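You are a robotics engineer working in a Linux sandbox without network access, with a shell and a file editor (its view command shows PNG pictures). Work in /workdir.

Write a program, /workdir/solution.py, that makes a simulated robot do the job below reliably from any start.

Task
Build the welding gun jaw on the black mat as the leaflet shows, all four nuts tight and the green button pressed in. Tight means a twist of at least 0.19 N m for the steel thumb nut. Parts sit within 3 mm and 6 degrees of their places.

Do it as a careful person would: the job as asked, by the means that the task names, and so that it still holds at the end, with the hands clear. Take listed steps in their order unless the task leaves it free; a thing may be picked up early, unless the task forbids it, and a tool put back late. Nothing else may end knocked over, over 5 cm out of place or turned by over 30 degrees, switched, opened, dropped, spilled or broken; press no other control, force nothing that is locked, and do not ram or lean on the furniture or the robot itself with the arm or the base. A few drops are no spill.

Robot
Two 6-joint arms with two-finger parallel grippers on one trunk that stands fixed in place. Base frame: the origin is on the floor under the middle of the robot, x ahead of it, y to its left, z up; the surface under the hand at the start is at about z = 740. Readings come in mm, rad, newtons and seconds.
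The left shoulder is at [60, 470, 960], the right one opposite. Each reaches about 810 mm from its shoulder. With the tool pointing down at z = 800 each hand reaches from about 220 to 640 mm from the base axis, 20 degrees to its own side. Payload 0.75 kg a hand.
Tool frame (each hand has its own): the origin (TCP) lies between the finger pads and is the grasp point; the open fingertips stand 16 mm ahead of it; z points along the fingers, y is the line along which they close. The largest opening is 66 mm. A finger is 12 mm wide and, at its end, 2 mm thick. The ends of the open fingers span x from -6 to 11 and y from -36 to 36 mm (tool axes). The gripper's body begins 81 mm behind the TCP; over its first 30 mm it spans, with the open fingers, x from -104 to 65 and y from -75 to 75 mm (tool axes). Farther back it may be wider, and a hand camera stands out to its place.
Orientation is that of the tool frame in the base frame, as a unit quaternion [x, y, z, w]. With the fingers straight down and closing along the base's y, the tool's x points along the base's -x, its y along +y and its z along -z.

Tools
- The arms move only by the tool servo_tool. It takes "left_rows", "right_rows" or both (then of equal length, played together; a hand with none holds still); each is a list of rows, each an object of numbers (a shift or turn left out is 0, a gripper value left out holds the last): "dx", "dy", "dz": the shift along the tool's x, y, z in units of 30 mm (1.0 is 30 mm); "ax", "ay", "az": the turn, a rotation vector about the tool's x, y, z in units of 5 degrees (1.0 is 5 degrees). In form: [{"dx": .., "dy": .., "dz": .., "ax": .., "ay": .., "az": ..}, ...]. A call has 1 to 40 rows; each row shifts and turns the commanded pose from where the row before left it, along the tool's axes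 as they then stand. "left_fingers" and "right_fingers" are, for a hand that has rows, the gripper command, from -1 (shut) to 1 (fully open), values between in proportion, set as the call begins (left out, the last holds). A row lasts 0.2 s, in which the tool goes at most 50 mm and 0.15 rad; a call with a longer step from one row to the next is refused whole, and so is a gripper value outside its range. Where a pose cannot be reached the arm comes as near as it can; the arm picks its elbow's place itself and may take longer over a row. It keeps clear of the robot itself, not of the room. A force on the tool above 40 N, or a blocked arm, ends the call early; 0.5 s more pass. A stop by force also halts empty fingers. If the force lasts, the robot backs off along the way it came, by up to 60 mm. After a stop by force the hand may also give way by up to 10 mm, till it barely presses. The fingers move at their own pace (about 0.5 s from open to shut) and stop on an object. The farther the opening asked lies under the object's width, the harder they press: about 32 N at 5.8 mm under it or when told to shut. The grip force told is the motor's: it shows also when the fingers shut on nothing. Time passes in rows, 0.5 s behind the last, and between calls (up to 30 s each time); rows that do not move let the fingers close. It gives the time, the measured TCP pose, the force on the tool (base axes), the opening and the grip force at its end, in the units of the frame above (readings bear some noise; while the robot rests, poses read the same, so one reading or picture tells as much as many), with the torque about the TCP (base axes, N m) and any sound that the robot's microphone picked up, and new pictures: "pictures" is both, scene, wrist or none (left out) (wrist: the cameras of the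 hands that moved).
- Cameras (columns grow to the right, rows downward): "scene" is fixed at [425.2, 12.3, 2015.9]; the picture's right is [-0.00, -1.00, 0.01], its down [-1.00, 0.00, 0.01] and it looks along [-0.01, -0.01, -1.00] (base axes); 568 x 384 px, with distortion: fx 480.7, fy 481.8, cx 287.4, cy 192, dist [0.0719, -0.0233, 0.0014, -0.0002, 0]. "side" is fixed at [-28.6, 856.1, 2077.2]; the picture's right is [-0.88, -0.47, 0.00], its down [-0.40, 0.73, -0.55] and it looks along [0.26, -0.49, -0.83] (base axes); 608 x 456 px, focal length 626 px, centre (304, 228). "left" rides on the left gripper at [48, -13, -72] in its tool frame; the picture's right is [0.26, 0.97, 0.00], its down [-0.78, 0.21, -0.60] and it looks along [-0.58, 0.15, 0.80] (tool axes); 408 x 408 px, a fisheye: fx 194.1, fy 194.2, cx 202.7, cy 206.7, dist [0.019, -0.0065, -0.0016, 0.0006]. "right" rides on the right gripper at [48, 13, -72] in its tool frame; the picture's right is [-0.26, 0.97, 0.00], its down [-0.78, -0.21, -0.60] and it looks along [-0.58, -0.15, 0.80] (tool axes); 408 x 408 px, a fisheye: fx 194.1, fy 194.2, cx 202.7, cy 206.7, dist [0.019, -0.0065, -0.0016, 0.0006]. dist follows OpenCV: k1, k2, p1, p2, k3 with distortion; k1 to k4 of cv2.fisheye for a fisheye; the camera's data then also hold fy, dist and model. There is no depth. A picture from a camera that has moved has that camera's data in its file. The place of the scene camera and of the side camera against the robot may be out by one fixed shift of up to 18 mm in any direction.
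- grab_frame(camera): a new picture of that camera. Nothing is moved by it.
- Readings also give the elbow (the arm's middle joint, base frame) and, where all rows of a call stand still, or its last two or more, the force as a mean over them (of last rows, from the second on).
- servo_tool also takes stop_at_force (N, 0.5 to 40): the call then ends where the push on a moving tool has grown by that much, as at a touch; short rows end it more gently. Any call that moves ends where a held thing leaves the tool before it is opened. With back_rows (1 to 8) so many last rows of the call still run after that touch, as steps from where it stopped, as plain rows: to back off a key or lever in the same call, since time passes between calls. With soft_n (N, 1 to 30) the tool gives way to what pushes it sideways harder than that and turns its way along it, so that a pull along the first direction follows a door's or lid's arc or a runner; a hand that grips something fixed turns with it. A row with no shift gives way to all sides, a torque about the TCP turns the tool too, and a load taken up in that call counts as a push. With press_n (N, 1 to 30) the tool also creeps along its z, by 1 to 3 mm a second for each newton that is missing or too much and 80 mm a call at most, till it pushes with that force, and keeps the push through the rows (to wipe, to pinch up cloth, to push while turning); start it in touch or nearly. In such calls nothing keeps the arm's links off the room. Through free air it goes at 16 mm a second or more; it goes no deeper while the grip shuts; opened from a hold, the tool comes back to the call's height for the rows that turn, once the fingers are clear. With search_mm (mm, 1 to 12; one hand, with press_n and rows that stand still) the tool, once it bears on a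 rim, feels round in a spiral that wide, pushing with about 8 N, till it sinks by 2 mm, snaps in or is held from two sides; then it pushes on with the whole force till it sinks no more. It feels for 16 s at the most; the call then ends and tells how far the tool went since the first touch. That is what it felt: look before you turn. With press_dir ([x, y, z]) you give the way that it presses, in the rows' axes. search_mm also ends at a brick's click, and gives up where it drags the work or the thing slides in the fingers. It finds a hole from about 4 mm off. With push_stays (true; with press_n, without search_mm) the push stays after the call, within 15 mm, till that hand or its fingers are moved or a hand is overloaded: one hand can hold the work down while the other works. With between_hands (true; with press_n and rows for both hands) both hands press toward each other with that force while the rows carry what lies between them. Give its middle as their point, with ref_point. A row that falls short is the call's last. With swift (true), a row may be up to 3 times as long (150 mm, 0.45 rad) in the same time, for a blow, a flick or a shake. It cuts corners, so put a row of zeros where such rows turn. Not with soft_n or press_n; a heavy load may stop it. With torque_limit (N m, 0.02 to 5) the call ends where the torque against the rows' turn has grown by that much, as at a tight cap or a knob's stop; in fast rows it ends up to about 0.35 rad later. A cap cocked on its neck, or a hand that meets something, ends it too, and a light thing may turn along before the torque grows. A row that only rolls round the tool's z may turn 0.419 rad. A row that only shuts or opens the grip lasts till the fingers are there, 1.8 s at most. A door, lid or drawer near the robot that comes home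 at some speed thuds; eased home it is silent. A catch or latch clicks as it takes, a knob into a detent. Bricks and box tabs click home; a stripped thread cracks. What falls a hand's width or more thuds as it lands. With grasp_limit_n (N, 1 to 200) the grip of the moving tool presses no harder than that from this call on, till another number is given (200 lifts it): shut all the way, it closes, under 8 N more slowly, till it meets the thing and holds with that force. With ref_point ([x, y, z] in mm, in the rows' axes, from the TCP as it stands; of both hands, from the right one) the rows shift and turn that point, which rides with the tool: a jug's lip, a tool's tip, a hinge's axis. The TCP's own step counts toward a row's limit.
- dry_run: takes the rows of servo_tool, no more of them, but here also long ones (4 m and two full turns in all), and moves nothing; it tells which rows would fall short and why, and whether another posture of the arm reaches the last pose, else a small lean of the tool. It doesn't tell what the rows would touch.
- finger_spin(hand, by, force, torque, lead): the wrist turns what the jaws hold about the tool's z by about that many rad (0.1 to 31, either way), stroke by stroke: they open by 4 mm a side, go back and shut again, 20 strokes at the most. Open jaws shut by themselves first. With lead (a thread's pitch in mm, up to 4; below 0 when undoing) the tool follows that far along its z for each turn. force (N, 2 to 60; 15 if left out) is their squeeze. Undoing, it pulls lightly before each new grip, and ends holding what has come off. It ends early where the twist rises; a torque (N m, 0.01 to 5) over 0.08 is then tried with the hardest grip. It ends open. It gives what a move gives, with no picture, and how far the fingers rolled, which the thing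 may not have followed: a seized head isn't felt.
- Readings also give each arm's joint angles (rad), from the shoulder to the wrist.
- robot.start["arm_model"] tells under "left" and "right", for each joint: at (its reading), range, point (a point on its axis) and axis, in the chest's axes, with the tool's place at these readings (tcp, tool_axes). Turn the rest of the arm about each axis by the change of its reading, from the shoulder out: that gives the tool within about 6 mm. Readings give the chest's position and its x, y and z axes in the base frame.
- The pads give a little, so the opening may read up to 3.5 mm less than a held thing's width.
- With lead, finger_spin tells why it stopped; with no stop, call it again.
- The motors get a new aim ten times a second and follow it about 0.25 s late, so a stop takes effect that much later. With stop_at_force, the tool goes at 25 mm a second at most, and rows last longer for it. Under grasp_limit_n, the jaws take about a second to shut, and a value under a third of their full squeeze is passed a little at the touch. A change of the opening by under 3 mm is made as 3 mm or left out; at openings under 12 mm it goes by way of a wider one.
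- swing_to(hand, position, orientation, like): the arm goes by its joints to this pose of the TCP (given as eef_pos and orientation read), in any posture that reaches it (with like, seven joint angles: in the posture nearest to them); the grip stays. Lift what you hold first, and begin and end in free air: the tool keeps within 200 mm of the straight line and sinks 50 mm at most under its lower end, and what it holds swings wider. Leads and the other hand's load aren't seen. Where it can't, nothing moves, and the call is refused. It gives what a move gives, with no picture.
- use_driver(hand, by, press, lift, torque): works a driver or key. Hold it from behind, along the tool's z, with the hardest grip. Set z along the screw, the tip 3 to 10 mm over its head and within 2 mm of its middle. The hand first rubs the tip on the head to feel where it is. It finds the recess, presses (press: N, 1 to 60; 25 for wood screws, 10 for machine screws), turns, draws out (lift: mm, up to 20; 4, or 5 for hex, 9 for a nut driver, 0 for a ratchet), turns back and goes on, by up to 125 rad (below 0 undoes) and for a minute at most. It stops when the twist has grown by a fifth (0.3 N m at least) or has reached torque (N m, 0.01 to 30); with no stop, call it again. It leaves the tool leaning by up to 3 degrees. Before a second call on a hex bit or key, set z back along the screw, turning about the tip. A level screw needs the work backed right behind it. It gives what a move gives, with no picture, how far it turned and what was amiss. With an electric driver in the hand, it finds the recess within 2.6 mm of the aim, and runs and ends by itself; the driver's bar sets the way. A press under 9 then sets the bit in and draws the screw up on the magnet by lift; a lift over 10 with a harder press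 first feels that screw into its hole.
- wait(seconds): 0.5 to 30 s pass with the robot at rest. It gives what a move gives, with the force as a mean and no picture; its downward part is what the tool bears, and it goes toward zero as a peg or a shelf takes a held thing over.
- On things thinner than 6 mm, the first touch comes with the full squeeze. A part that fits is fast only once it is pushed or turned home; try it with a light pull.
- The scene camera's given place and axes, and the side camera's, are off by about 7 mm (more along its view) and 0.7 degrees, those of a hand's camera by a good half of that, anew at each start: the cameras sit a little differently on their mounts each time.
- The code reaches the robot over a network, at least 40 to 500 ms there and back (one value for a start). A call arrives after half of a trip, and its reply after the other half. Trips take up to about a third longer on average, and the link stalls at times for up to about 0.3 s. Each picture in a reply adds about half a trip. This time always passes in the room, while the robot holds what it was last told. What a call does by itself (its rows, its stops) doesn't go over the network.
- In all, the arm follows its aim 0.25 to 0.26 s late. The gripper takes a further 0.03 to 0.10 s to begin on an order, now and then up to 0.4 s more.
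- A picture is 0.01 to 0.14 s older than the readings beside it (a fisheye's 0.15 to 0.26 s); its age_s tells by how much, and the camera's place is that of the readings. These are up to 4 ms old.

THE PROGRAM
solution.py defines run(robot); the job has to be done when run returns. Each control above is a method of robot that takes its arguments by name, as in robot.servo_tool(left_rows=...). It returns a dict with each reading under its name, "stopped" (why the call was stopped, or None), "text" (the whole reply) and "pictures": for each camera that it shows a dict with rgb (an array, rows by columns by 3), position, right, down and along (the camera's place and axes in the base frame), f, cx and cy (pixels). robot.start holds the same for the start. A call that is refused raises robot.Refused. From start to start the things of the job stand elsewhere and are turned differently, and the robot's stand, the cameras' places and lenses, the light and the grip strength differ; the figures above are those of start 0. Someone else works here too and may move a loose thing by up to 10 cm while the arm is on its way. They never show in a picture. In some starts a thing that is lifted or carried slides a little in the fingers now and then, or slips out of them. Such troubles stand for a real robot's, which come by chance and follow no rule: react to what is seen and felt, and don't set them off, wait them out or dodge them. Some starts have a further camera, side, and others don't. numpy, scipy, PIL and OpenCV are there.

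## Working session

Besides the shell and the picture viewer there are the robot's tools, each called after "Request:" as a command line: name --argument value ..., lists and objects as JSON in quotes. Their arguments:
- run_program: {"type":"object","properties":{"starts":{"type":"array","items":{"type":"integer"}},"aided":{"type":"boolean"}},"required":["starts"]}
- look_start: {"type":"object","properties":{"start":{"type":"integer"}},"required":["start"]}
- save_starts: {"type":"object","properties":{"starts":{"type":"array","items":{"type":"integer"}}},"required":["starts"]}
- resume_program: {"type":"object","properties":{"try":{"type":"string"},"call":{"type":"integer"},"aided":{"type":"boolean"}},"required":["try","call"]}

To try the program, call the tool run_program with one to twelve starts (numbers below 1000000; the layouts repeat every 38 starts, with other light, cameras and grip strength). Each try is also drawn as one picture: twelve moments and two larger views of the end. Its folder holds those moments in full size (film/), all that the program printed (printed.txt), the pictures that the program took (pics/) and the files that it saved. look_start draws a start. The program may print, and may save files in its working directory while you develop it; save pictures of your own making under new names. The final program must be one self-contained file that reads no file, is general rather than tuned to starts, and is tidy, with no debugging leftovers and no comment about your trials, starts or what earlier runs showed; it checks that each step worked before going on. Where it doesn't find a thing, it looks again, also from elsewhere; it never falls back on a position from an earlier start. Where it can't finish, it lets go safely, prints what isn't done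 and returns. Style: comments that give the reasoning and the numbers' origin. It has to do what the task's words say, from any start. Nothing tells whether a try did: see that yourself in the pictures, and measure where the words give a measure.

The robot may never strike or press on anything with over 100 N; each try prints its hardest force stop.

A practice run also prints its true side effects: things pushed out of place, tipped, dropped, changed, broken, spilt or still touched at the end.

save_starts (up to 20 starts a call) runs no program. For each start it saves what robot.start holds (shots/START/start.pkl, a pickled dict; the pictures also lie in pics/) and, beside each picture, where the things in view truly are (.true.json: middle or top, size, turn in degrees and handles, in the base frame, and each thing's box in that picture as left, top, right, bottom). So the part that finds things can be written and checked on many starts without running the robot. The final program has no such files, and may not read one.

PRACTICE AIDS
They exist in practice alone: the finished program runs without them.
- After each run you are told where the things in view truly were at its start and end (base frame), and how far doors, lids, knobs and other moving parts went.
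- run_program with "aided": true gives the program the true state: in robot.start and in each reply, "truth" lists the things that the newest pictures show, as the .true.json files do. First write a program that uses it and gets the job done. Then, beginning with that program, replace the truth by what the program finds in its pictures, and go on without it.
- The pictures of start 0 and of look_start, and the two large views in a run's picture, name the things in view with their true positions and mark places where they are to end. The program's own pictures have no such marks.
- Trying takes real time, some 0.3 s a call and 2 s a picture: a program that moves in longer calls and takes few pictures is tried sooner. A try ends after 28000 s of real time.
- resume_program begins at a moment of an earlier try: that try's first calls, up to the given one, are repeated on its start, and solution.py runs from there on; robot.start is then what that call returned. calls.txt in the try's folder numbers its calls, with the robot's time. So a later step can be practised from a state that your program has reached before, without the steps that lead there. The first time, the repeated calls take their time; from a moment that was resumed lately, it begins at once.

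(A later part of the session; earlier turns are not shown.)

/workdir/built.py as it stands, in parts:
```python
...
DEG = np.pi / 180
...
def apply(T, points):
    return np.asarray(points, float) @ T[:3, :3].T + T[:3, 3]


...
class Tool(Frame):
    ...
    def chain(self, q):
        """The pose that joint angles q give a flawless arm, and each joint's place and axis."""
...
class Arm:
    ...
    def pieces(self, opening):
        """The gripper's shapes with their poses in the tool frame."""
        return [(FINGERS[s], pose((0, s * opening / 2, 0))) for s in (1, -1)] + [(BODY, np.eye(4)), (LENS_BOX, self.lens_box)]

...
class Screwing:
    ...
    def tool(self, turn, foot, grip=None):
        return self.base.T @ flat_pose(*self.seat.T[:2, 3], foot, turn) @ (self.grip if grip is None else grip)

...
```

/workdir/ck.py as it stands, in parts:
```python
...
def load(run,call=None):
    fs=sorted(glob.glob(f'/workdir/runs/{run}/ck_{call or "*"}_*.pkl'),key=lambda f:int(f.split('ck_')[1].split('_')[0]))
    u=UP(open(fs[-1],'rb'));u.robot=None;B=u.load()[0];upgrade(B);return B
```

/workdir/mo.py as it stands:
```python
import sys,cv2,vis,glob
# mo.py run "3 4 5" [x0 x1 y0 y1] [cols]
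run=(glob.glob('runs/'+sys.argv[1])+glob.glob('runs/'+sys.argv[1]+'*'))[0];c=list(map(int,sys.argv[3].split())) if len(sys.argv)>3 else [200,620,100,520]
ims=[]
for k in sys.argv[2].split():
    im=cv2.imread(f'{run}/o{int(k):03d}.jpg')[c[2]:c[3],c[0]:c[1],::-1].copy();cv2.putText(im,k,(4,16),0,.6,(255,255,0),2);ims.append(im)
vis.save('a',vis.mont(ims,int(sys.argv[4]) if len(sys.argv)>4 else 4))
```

```bash
cd /workdir; sed -n '/SEAT 9/,$p' runs/043_start33/log.txt | cut -c1-200 | head -120; python3 mo.py 043_start33 "97 98" "0 816 0 816" 1
```

```text
[272 920s] SEAT 9 air cylinder wall 723 cpu 98
[273 926s]    o173 r 0.93 s0.7 n2 F[ 3.35  2.44 -1.27] w65.9 z854 cpu0.0
[274 930s]    o174 r 0.89 s0.9 n4 F[ 4.14  1.87 -1.22] w65.9 z853 cpu0.0
[274 930s]   plan right g0 cost 1.98 tilt 22 q6 61 open 41 rise 0.0  -> GOAL [467.  93. 751.] tilt 22 q6 129 open 32 rise 0.0  cpu0.1
[275 939s]    o175 r 1.00 s1.0 n2 F[-2.76 -0.39  1.59] w40.7 z803 cpu0.0
[276 941s]    o176 r 0.74 s1.1 n2 F[-3.15 -0.05  2.04] w40.7 z763 cpu0.0
[277 943s]   hold w25.6 mid [ 2.84 -0.01 10.58]
[277 943s]   lift strain 6.2 loads 6.2 at [ 378. -344.  762.]
[278 944s]    o177 r 1.00 s1.6 n2 F[-0.7   0.22 -4.68] w25.6 z797 cpu0.0
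[278 944s]   plan right g4 cost 1.77  -> GOAL [467.  93. 751.] tilt 22 q6 129 open 34 rise 0.0  cpu0.0
[279 952s]    o178 r 0.85 s0.6 n5 F[-7.01 -7.04 -1.94] w25.6 z861 cpu0.1
[280 954s]    o179 r 0.92 s2.2 n4 F[-1.84 -2.29 -0.65] w25.6 z835 cpu0.1
[280 954s]      gate 57.0 h 67.7 miss [ 2.5  -2.51 -2.58 -0.7  -0.46]
[281 957s]    o180 r 0.94 s2.6 n4 F[-0.11  0.15 -0.05] w25.6 z826 cpu0.1
[281 957s]      gate 57.0 h 59.9 miss [-0.93 -2.64  0.07 -0.06 -0.  ]
[282 959s]    o181 r 0.93 s3.5 n4 F[ -9.05 -10.89   4.4 ] w25.6 z823 cpu0.1
[282 959s]      gate 57.0 h 57.8 miss [-0.65  0.17 -0.79  1.57  0.22]
[282 959s]      wobble
[283 964s]    o182 r 0.95 s1.7 n4 F[ 7.15  8.05 -3.23] w25.6 z817 cpu0.1
[283 964s]      gate 57.0 h 52.7 miss [ 0.01 -0.46 -0.8   1.85  0.2 ]
[284 967s]    o183 r 0.90 s0.8 n4 F[-3.23 -2.22  0.41] w25.6 z800 cpu0.1
[284 967s]      gate 57.0 h 35.9 miss [ 0.79 -0.48 -1.34  1.88  0.05]
[285 969s]    track air cylinder 0.68
[285 969s]    o184 r 0.74 s2.1 n5 F[-0.49 -0.9   0.19] w25.6 z783 cpu0.2
[285 969s]      gate 57.0 h 19.4 miss [ 0.42 -0.06 -1.21  2.02 -0.13]
[286 971s]    o185 r 0.77 s2.1 n5 F[ -9.42 -12.26   5.27] w25.6 z774 cpu0.1
[286 971s]      gate 57.0 h 9.6 miss [-0.34  0.76  3.35  0.92  1.52]
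[287 973s]    track air cylinder 0.67
[287 973s]    o186 r 0.75 s2.1 n5 F[ 5.79  3.84 -1.72] w25.6 z774 cpu0.3
[287 973s]      gate 57.0 h 9.5 miss [-0.39  0.38 -0.    0.89 -0.33]
[289 976s]    o187 r 0.84 s1.1 n6 F[ 0.73  0.55 -2.48] w33.5 z800 cpu0.0
[289 976s]   RESULT [-0.04 -0.1  -0.12] z 8.0 tilt 0.8 base [366.39  87.93] -90.0
[289 976s]     TRUE small air cylinder [58.  95.5 22.2] yaw -90.0 tilt 0 foot/top [ 8.7 36.7]
[289 976s] SEAT 10 black spacer wall 779 cpu 100
[292 987s]    o188 l 0.78 s0.9 n2 F[1.   0.23 2.46] w65.5 z811 cpu0.0
[293 991s]    o189 l 0.82 s0.7 n1 F[-2.86  0.6   0.77] w65.5 z807 cpu0.0
[293 991s]   confirm black spacer True [431. 438. 748.] [('spacer', 113, 0.98, 1)] cpu0.3
[293 991s]   plan left g0 cost 1.09 tilt 1 q6 -4 open 34 rise 0.0  -> GOAL [466.  93. 763.] tilt 0 q6 32 open 34 rise 0.0  cpu0.4
[294 994s]    o190 l 0.69 s0.8 n1 F[-4.53  0.42  0.81] w33.5 z792 cpu0.0
[295 996s]    o191 l 0.67 s1.8 n2 F[0.95 0.37 1.81] w33.5 z759 cpu0.0
[297 999s]   hold w16.9 mid [ 0.42 -0.    9.8 ]
[298 1001s]    track black spacer 0.59
[298 1001s]    o192 l 0.75 s1.0 n1 F[-0.66  0.15 -3.6 ] w16.9 z791 cpu0.0
[298 1001s]   plan left g4 cost 1.09  -> GOAL [466.  93. 763.] tilt 2 q6 32 open 34 rise 0.5  cpu0.0
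[299 1007s]    track black spacer 0.50
[299 1007s]    o193 l 0.82 s1.1 n4 F[-5.08  5.08 -0.05] w16.9 z832 cpu0.1
[300 1009s]    track black spacer 0.49
[300 1009s]    o194 l 0.85 s1.1 n3 F[ 2.06 -2.1   6.99] w16.9 z820 cpu0.1
[300 1009s]      gate 57.0 h 59.7 miss [ 0.75 -3.14 -0.06 -0.21 -0.32]
[301 1011s]    track black spacer 0.47
[301 1011s]    o195 l 0.90 s1.3 n3 F[-8.52  7.08  9.8 ] w16.9 z820 cpu0.1
[301 1011s]      gate 57.0 h 59.8 miss [ 3.74  0.75 -0.11 -0.71  0.03]
[301 1011s]      wobble
[302 1016s]    track black spacer 0.46
[302 1016s]    o196 l 0.90 s1.8 n3 F[-6.31  7.18  0.23] w16.9 z809 cpu0.1
[302 1016s]      gate 57.0 h 49.2 miss [-0.92 -1.15 -0.77  2.5   0.02]
[303 1018s]    track black spacer 0.00
[303 1018s]    o197 l 0.84 s0.6 n3 F[ 1.93 -0.19  2.52] w16.9 z791 cpu0.1
[303 1018s]      gate 57.0 h 31.6 miss [-1.15 -1.01 -0.7   2.5  -0.14]
[304 1020s]    track black spacer 0.00
[304 1020s]    o198 l 0.82 s1.6 n3 F[-1.67  3.02  8.1 ] w16.9 z782 cpu0.1
[304 1020s]      gate 57.0 h 22.1 miss [-1.23 -1.15 -0.65  2.27 -0.01]
[305 1021s]    track black spacer 0.00
[305 1021s]    o199 l 0.75 s2.0 n4 F[-9.28  9.6   7.05] w16.9 z781 cpu0.1
[305 1021s]      gate 57.0 h 21.6 miss [-1.18  0.42 -0.56  2.23 -0.23]
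[307 1026s]    o200 l 0.81 s1.3 n4 F[-0.53  0.48 -2.97] w33.8 z805 cpu0.0
[307 1026s]    track black spacer 0.61
[308 1029s]    o201 l 0.85 s1.0 n4 F[ 6.2  -5.24 -1.3 ] w65.9 z832 cpu0.0
[309 1033s]    o202 l 0.87 s1.3 n5 F[-3.4   3.67  0.52] w65.9 z831 cpu0.1
[309 1033s]    track black spacer 0.51
[309 1033s]   RESULT [-0.2   0.26  0.6 ] z 20.6 tilt 0.2 base [365.58  87.45] -89.6
[309 1033s]     TRUE black spacer [-3.9 95.4 29.2] yaw -104.0 tilt 0 foot/top [20.7 38.7]
[309 1033s] SEAT 11 link pin wall 839 cpu 103
[310 1036s]    o203 l 0.86 s1.0 n2 F[ 1.06 -0.6   1.3 ] w65.9 z810 cpu0.0
[311 1040s]    o204 l 0.98 s0.7 n2 F[-7.09  3.89  0.78] w65.9 z809 cpu0.0
[311 1040s]   confirm link pin True [631.  73. 751.] [('pin', 54, 0.89, 2), ('nut', 24, 0.35, 100)] cpu0.4
[311 1040s]   plan left g0 cost 2.66 tilt 39 q6 -11 open 30 rise 0.0  -> GOAL [466. -32. 757.] tilt 38 q6 71 open 30 rise 0.9  cpu0.1
[311 1040s]   plan left g0 cost 2.66 tilt 39 q6 -11 open 30 rise 0.0  -> GOAL [466. -32. 757.] tilt 38 q6 71 open 30 rise 0.9  cpu0.5
[312 1044s]    o205 l 0.91 s0.5 n1 F[-5.2   4.02  1.87] w29.9 z799 cpu0.0
[313 1046s]    o206 l 0.82 s2.4 n2 F[-6.88  5.69  1.95] w29.9 z771 cpu0.0
[315 1049s]   hold w12.6 mid [ 8.16  0.03 21.13]
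[316 1051s]    o207 l False F[ 7.82 -5.6  -2.97] w12.6 z808 cpu0.0
[316 1051s]   plan left g4 cost 2.20  -> GOAL [466. -32. 757.] tilt 38 q6 56 open 30 rise 3.5  cpu0.0
[317 1055s]    o208 l 0.79 s1.3 n4 F[ 0.85 -1.03  1.39] w12.6 z838 cpu0.0
[318 1056s]    o209 l 0.83 s2.5 n3 F[ 1.03 -0.73  1.91] w12.6 z836 cpu0.0
[318 1056s]    track air cylinder 0.68
[318 1056s]      gate 28 h 61.3 miss [ 0.83  0.43  0.18  0.51 -0.1 ]
[319 1058s]    track link pin 0.63
[319 1058s]    o210 l 0.76 s1.2 n3 F[ 0.86 -1.32  1.13] w12.6 z806 cpu0.0
[319 1058s]    track air cylinder 0.57
[319 1058s]      gate 28 h 31.1 miss [-0.49  0.11  0.36  0.3  -0.15]
[320 1061s]    track link pin 0.57
[320 1061s]    o211 l 0.81 s0.7 n3 F[-2.43  2.01  2.11] w12.6 z798 cpu0.0
[320 1061s]    track air cylinder 0.58
[320 1061s]      gate 28 h 23.3 miss [ 0.85  0.16 -1.02 -0.29  0.32]
[321 1063s]    track link pin 0.66
[321 1063s]    o212 l 0.85 s0.9 n3 F[  4.93 -10.09  -3.51] w12.6 z798 cpu0.0
[321 1063s]    track air cylinder 0.56
[321 1063s]      gate 20 h 23.9 miss [ 4.73 -3.98  0.61 -1.19 -0.56]
[322 1067s]    o213 l 0.81 s0.7 n3 F[-3.74 -0.79  5.43] w12.6 z793 cpu0.0
[322 1067s]    track air cylinder 0.57
[322 1067s]      gate 20 h 19.1 miss [ 4.8  -4.25  0.46 -1.11 -0.2 ]
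[322 1067s]      wobble
[323 1072s]    o214 l 0.82 s1.3 n3 F[-4.8   1.91  3.38] w12.6 z793 cpu0.0
[323 1072s]    track air cylinder 0.55
[323 1072s]      gate 20 h 19.1 miss [ 4.85 -3.89  0.68 -1.08 -0.2 ]
[324 1074s]    o215 l 0.80 s1.2 n3 F[-0.6  -4.56 -3.86] w12.6 z795 cpu0.0
[324 1074s]    track air cylinder 0.55
[324 1074s]      gate 20 h 20.8 miss [ 4.75 -4.18  0.35 -1.13 -0.22]
[325 1079s]    track link pin 0.69
[325 1079s]    o216 l 0.83 s1.8 n3 F[-0.17 -2.3   3.74] w12.6 z793 cpu0.0
[325 1079s]    track air cylinder 0.54
[325 1079s]      gate 20 h 19.1 miss [ 4.8  -3.43 -0.2  -1.06 -0.15]
[325 1079s]      wobble
[326 1083s]    o217 l 0.84 s0.6 n3 F[-4.39  1.84  2.91] w12.6 z793 cpu0.0
[326 1083s]    track air cylinder 0.54
[326 1083s]      gate 20 h 19.0 miss [ 5.15 -3.43  0.01 -1.4  -0.13]
[327 1085s]    o218 l 0.78 s1.1 n3 F[ 0.8  -5.43 -4.08] w12.6 z795 cpu0.0
[327 1085s]    track air cylinder 0.52
[327 1085s]      gate 20 h 21.0 miss [ 4.89 -4.33 -0.05 -0.97 -0.37]
```

View /workdir/v/a.png

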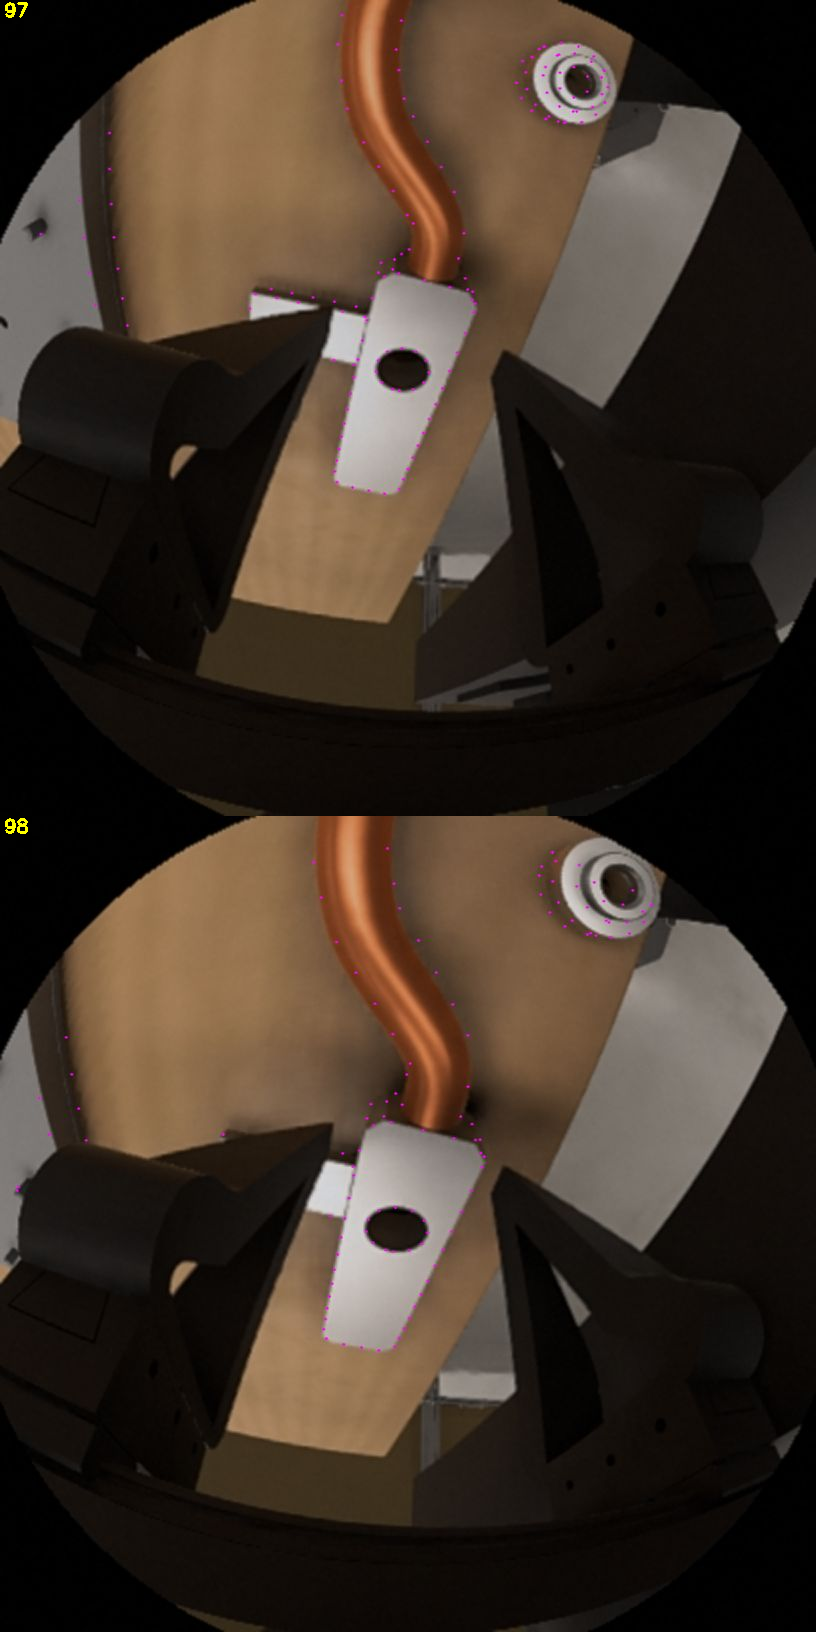

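```bash
cd /workdir; cat ck.py; cat > t66.py <<'E'
from ck import *
import pickle
B=load('043_start33',148)
mv=pickle.load(open('runs/043_start33/moves.pkl','rb'))
a=B.arms[0]
for m in mv:
    if m['call'] in(153,154,155,164,165,166,175,176,177,208,209,210):
        f=lambda q:a.tool.chain(q)[0]
        T=f(m['q']);pts=np.vstack([apply(T@U,s.cloud) for s,U in a.pieces(48)])
        near=pts[pts[:,0]<200]
        print(m['call'],'want',f(m['path'][-1])[:3,3].round(1),'cmd',f(m['cmd'])[:3,3].round(1),'read',T[:3,3].round(1),'dq',((m['q']-m['path'][-1])/DEG).round(1),'minx',pts[:,0].min().round(),'lowest near',near[near[:,2].argmin()].round(),'lowest<183',pts[pts[:,0]<183][:,2].min(initial=999).round(),'q',(m['q']/DEG).round())
E
python3 t66.py; grep -n "^15[345] " runs/043_start33/calls.txt | cut -c1-300
```

```text
"""from ck import * ; B=load('013_start20',call) : offline access to a checkpoint with the present sources"""
import glob,os
os.environ.setdefault('OPENBLAS_NUM_THREADS','1')
exec(compile(''.join(open(f).read() for f in sorted(glob.glob('/workdir/src/*.py')))+open('/workdir/dv.py').read(),'all','exec'))
import sys as _s;Dev.log=_s.stdout
import vis
def load(run,call=None):
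    fs=sorted(glob.glob(f'/workdir/runs/{run}/ck_{call or "*"}_*.pkl'),key=lambda f:int(f.split('ck_')[1].split('_')[0]))
    u=UP(open(fs[-1],'rb'));u.robot=None;B=u.load()[0];upgrade(B);return B
153 want [246.8 267.1 791.9] cmd [247.4 267.7 792.4] read [247.6 265.7 793.1] dq [ 0.1 -0.3 -0.  -0.3 -0.2  0.3] minx 172.0 lowest near [200. 245. 823.] lowest<183 871.0 q [ -51.   14.  132.    7.   41. -144.]
154 want [246.7 268.  761.1] cmd [245.9 268.3 761.2] read [246.3 268.2 767.2] dq [ 0.  -1.3  0.2 -0.3  0.9  0.1] minx 171.0 lowest near [199. 248. 795.] lowest<183 845.0 q [ -51.   18.  132.    8.   36. -145.]
155 want [246.2 268.6 759.7] cmd [248.  265.9 760.9] read [246.7 267.2 765.6] dq [-0.  -1.2  0.1 -0.3  0.6  0.2] minx 171.0 lowest near [200. 248. 793.] lowest<183 843.0 q [ -51.   19.  132.    8.   36. -145.]
164 want [247.  262.1 790.6] cmd [247.7 263.1 790.2] read [247.4 261.4 791. ] dq [-0.1 -0.1 -0.   0.2 -0.  -0.1] minx 173.0 lowest near [200. 246. 824.] lowest<183 873.0 q [-48.  12. 135.  -0.  34.  45.]
165 want [246.9 261.6 758. ] cmd [247.3 262.8 757.6] read [247.3 261.7 763.2] dq [-0.  -1.1  0.   0.3  0.9 -0.4] minx 173.0 lowest near [200. 246. 796.] lowest<183 845.0 q [-48.  17. 135.  -0.  29.  45.]
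166 want [246.6 261.8 756.3] cmd [246.9 263.1 755.9] read [247.6 261.4 763.2] dq [-0.  -1.4 -0.   0.5  1.2 -0.6] minx 173.0 lowest near [200. 244. 796.] lowest<183 845.0 q [-48.  17. 135.  -0.  29.  45.]
175 want [246.4 268.1 791.2] cmd [246.3 266.8 792.1] read [246.1 268.3 791.2] dq [ 0.  -0.1  0.2 -0.2 -0.2 -0.1] minx 172.0 lowest near [200. 252. 822.] lowest<183 874.0 q [ -47.   11.  136.   -1.   34. -134.]
176 want [246.4 269.6 757.7] cmd [246.6 268.1 758.7] read [248.  267.5 764.2] dq [ 0.  -1.4  0.  -0.2  0.6  0.1] minx 173.0 lowest near [199. 251. 799.] lowest<183 846.0 q [ -47.   16.  136.   -1.   28. -134.]
177 want [246.7 269.4 755.7] cmd [251.9 263.2 758.5] read [248.7 267.9 761.9] dq [-0.  -1.2 -0.1  0.4  0.9 -0.3] minx 174.0 lowest near [200. 251. 797.] lowest<183 844.0 q [ -47.   17.  136.   -0.   28. -134.]
208 want [247.  260.9 790.6] cmd [246.2 261.6 790. ] read [246.4 261.2 791.4] dq [-0.  -0.4  0.3 -0.1 -0.2 -0.3] minx 171.0 lowest near [199. 240. 819.] lowest<183 869.0 q [-52.  14. 131.   7.  42.  35.]
209 want [246.7 260.6 762.3] cmd [246.9 258.8 762. ] read [245.7 261.8 766.2] dq [ 0.1 -0.7  0.  -0.5  1.1  0.4] minx 171.0 lowest near [200. 242. 792.] lowest<183 844.0 q [-52.  19. 131.   8.  38.  34.]
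210 want [246.5 260.5 760.6] cmd [245.3 260.4 759.7] read [246.4 261.  765.5] dq [ 0.1 -0.9 -0.  -0.2  1.1  0.2] minx 172.0 lowest near [199. 240. 793.] lowest<183 844.0 q [-52.  19. 131.   8.  37.  34.]
153:153 535.1 s servo_tool
154:154 536.5 s servo_tool
155:155 537.8 s servo_tool
```

```bash
cd /workdir; sed -n '/SEAT 11/,$p' runs/043_start33/log.txt | cut -c1-200 | sed -n '48,200p' | grep -v "track\|    o[0-9]"; python3 mo.py 043_start33 "179 187 200 209 210 213" "100 716 0 560" 3
```

```text
[327 1085s]      gate 20 h 21.0 miss [ 4.89 -4.33 -0.05 -0.97 -0.37]
[328 1090s]      gate 20 h 18.9 miss [ 5.15 -1.93 -0.09 -1.42 -0.14]
[328 1090s]      wobble
[329 1094s]      gate 20 h 19.8 miss [ 3.24 -6.48 -2.14 -0.2  -0.38]
[330 1095s]      gate 20 h 20.8 miss [ 3.36 -4.35 -2.22 -0.15 -0.15]
[331 1098s]      gate 20 h 19.4 miss [ 3.92 -1.01 -2.13 -0.5   0.07]
[331 1098s]      wobble
[332 1102s]      gate 20 h 19.5 miss [ 3.8  -2.73 -2.14 -0.17 -0.18]
[333 1104s]      gate 20 h 21.4 miss [ 4.34  0.05  0.67 -0.05 -0.03]
[334 1109s]      gate 20 h 19.6 miss [ 3.85 -0.25  0.66 -0.08  0.09]
[334 1109s]      wobble
[335 1113s]      gate 20 h 18.9 miss [ 5.15 -0.62  0.28 -0.26 -0.15]
[336 1116s]      gate 20 h 21.7 miss [ 5.86 -2.98 -2.98 -1.56 -0.42]
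[337 1120s]      gate 20 h 20.0 miss [ 5.27 -5.   -5.63 -2.68 -0.4 ]
[337 1120s]      wobble
[338 1124s]      gate 20 h 19.4 miss [ 5.5  -3.13 -2.61 -1.8  -0.35]
[339 1126s]      gate 20 h 22.8 miss [ 5.43 -2.3  -1.84 -1.19 -0.42]
[340 1131s]      gate 20 h 19.7 miss [ 5.8  -4.28 -5.22 -2.93 -0.24]
[340 1131s]      wobble
[341 1135s]      gate 20 h 18.9 miss [ 6.27 -2.7  -1.24 -1.57 -0.29]
[342 1138s]      gate 20 h 24.7 miss [ 6.32 -3.56 -1.43 -1.41 -0.34]
[343 1142s]      gate 20 h 19.6 miss [ 5.93 -5.85 -2.36 -2.19 -0.65]
[343 1142s]      wobble
[344 1146s]      gate 20 h 19.5 miss [ 6.22 -4.61 -1.7  -2.29 -0.27]
[344 1146s]   TROUBLE the link pin does not go on
[348 1152s]   plan left g4 cost 1.27  -> GOAL [290. -80. 740.] tilt 37 q6 83 open 30 rise 0.0  cpu0.1
[354 1169s]   WORK at [365.2  88.6] -89.2 cpu0.3
[356 1175s]   confirm link pin True [291. -81. 751.] [('pin', 59, 0.85, 1), ('nut', 36, 0.33, 88), ('nut', 30, 0.41, 55)] cpu0.4
[356 1175s]   plan right g0 cost 1.30 tilt 6 q6 0 open 30 rise 0.0  -> GOAL [467. -30. 757.] tilt 7 q6 2 open 30 rise 0.3  cpu0.1
[362 1196s]   hold w12.6 mid [ 4.99 -0.05 23.24]
[363 1198s]   plan right g4 cost 1.14  -> GOAL [467. -30. 757.] tilt 7 q6 2 open 30 rise 0.3  cpu0.0
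[365 1204s]      gate 28 h 53.7 miss [ 0.17  2.84 -2.43  0.74 -0.24]
[366 1207s]      gate 28 h 27.5 miss [ 0.46 -1.51  0.57  0.07 -0.07]
[367 1210s]      gate 28 h 22.1 miss [ 0.06 -0.81  0.54  0.31 -0.13]
[368 1211s]      gate 20 h 21.3 miss [ 8.64  4.08 -0.04 -0.78 -0.65]
[369 1214s]      gate 20 h 18.0 miss [ 8.65  7.42  0.45 -1.06 -0.69]
[369 1214s]      wobble
[370 1218s]      gate 20 h 17.1 miss [ 8.93  8.89  0.47 -1.11 -0.61]
[371 1221s]      gate 20 h 16.3 miss [ 9.09  9.47  0.86 -1.45 -0.97]
[371 1221s]      wobble
[372 1225s]      gate 20 h 16.2 miss [ 9.39 10.78  0.8  -1.89 -0.77]
[373 1228s]      gate 20 h 15.7 miss [ 9.47 10.11  0.66 -1.64 -0.77]
[375 1233s] SEAT 11 link pin wall 1121 cpu 112
[376 1234s]   RESULT [-1.83 -0.73  1.19] z 15.2 tilt 1.5 base [363.98  87.49] -88.3
[376 1234s]     TRUE steel link pin [120.6 103.5  29.2] yaw 73.0 tilt 4 foot/top [17.7 41.7]
[376 1234s] SEAT 12 handle plate wall 1122 cpu 112
[378 1243s]   plan right g0 cost 2.29 tilt 15 q6 126 open 35 rise 0.0  -> GOAL [364.  88. 781.] tilt 15 q6 136 open 35 rise 0.0  cpu0.0
[381 1253s]   hold w19.8 mid [-0.96  3.19 12.12]
[381 1253s]   lift strain 9.6 loads 9.5 at [ 528. -449.  771.]
[382 1255s]   plan right g4 cost 2.21  -> GOAL [364.  88. 781.] tilt 15 q6 136 open 37 rise 0.0  cpu0.0
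[384 1266s]      gate 62.0 h 74.1 miss [-0.79  0.09  0.21  0.1   0.13]
[385 1267s]      gate 62.0 h 64.6 miss [-0.57 -0.02  0.24  0.13  0.17]
[386 1269s]      gate 62.0 h 56.9 miss [-0.39  0.16  0.18  0.17 -0.03]
[387 1271s]      gate 57.0 h 58.5 miss [-0.49  0.31 -0.15 -0.02 -0.48]
[388 1273s]      gate 57.0 h 51.8 miss [ 1.32 -0.52  0.12  0.    0.01]
[389 1275s]      gate 57.0 h 39.1 miss [-0.15  0.17  0.01 -0.03  0.38]
[391 1280s] SEAT 12 handle plate wall 1177 cpu 113
[392 1281s]   RESULT [-0.27  0.11  0.96] z 38.7 tilt 0.5 base [365.28  88.96] -88.9
[392 1281s]     TRUE blue handle plate [62.  46.4 58.1] yaw -89.0 tilt 0 foot/top [38.7 78.7]
[392 1281s] SEAT 13 brown washer wall 1178 cpu 113
[396 1297s]   confirm brown washer True [504. 183. 768.] [('washer', 110, 0.99, 1), ('washer', 100, 0.91, 17), ('washer', 73, 0.77, 40)] cpu1.1
[396 1297s]   plan left g0 cost 1.31 tilt 2 q6 -2 open 40 rise 0.0  -> GOAL [366.  89. 789.] tilt 0 q6 23 open 40 rise 7.5  cpu0.6
```

View /workdir/v/a.png

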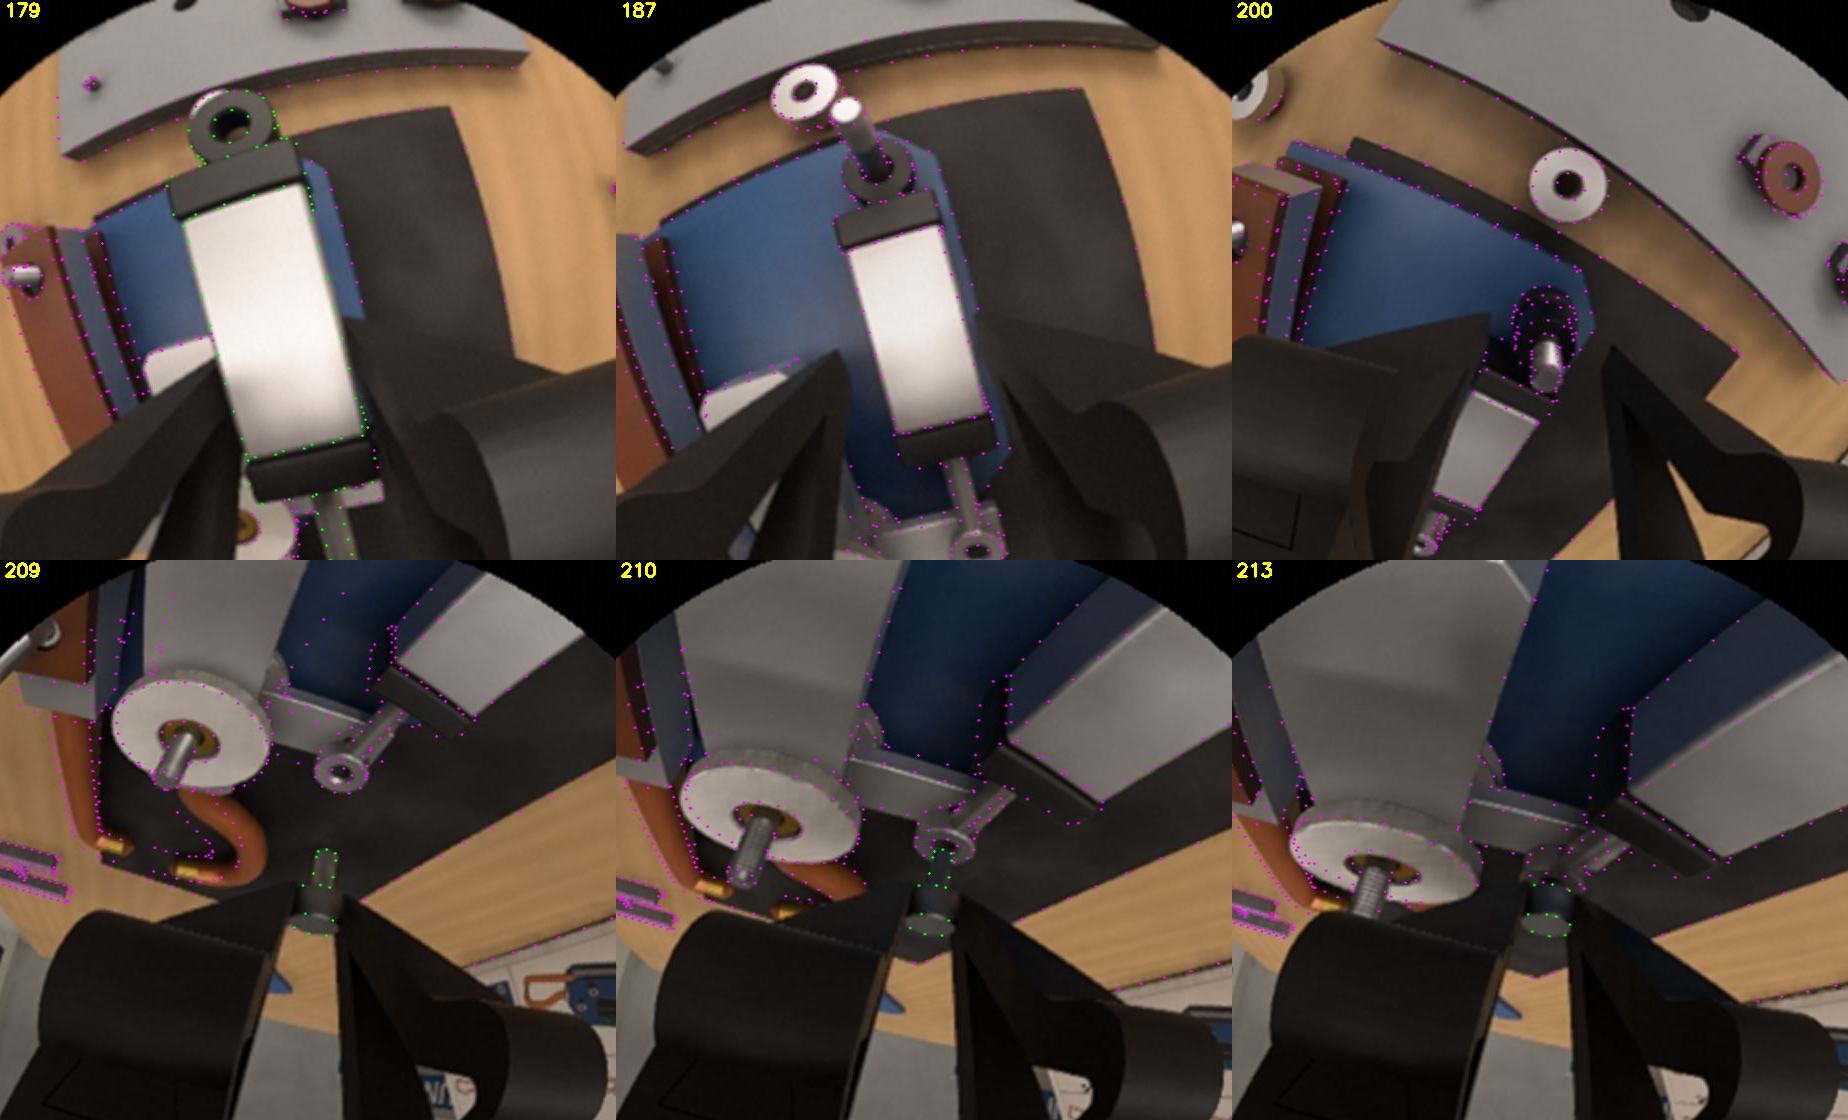

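```bash
cd /workdir; python3 mo.py 043_start33 "161 172 202 208" "0 816 60 700" 2; grep -n "o20[0-9] \|o21[0-2] \|track hooked" runs/043_start33/log.txt | cut -c1-150
```

```text
404:[307 1026s]    o200 l 0.81 s1.3 n4 F[-0.53  0.48 -2.97] w33.8 z805 cpu0.0
406:[308 1029s]    o201 l 0.85 s1.0 n4 F[ 6.2  -5.24 -1.3 ] w65.9 z832 cpu0.0
407:[309 1033s]    o202 l 0.87 s1.3 n5 F[-3.4   3.67  0.52] w65.9 z831 cpu0.1
412:[310 1036s]    o203 l 0.86 s1.0 n2 F[ 1.06 -0.6   1.3 ] w65.9 z810 cpu0.0
413:[311 1040s]    o204 l 0.98 s0.7 n2 F[-7.09  3.89  0.78] w65.9 z809 cpu0.0
417:[312 1044s]    o205 l 0.91 s0.5 n1 F[-5.2   4.02  1.87] w29.9 z799 cpu0.0
418:[313 1046s]    o206 l 0.82 s2.4 n2 F[-6.88  5.69  1.95] w29.9 z771 cpu0.0
420:[316 1051s]    o207 l False F[ 7.82 -5.6  -2.97] w12.6 z808 cpu0.0
422:[317 1055s]    o208 l 0.79 s1.3 n4 F[ 0.85 -1.03  1.39] w12.6 z838 cpu0.0
423:[318 1056s]    o209 l 0.83 s2.5 n3 F[ 1.03 -0.73  1.91] w12.6 z836 cpu0.0
427:[319 1058s]    o210 l 0.76 s1.2 n3 F[ 0.86 -1.32  1.13] w12.6 z806 cpu0.0
431:[320 1061s]    o211 l 0.81 s0.7 n3 F[-2.43  2.01  2.11] w12.6 z798 cpu0.0
435:[321 1063s]    o212 l 0.85 s0.9 n3 F[  4.93 -10.09  -3.51] w12.6 z798 cpu0.0
```

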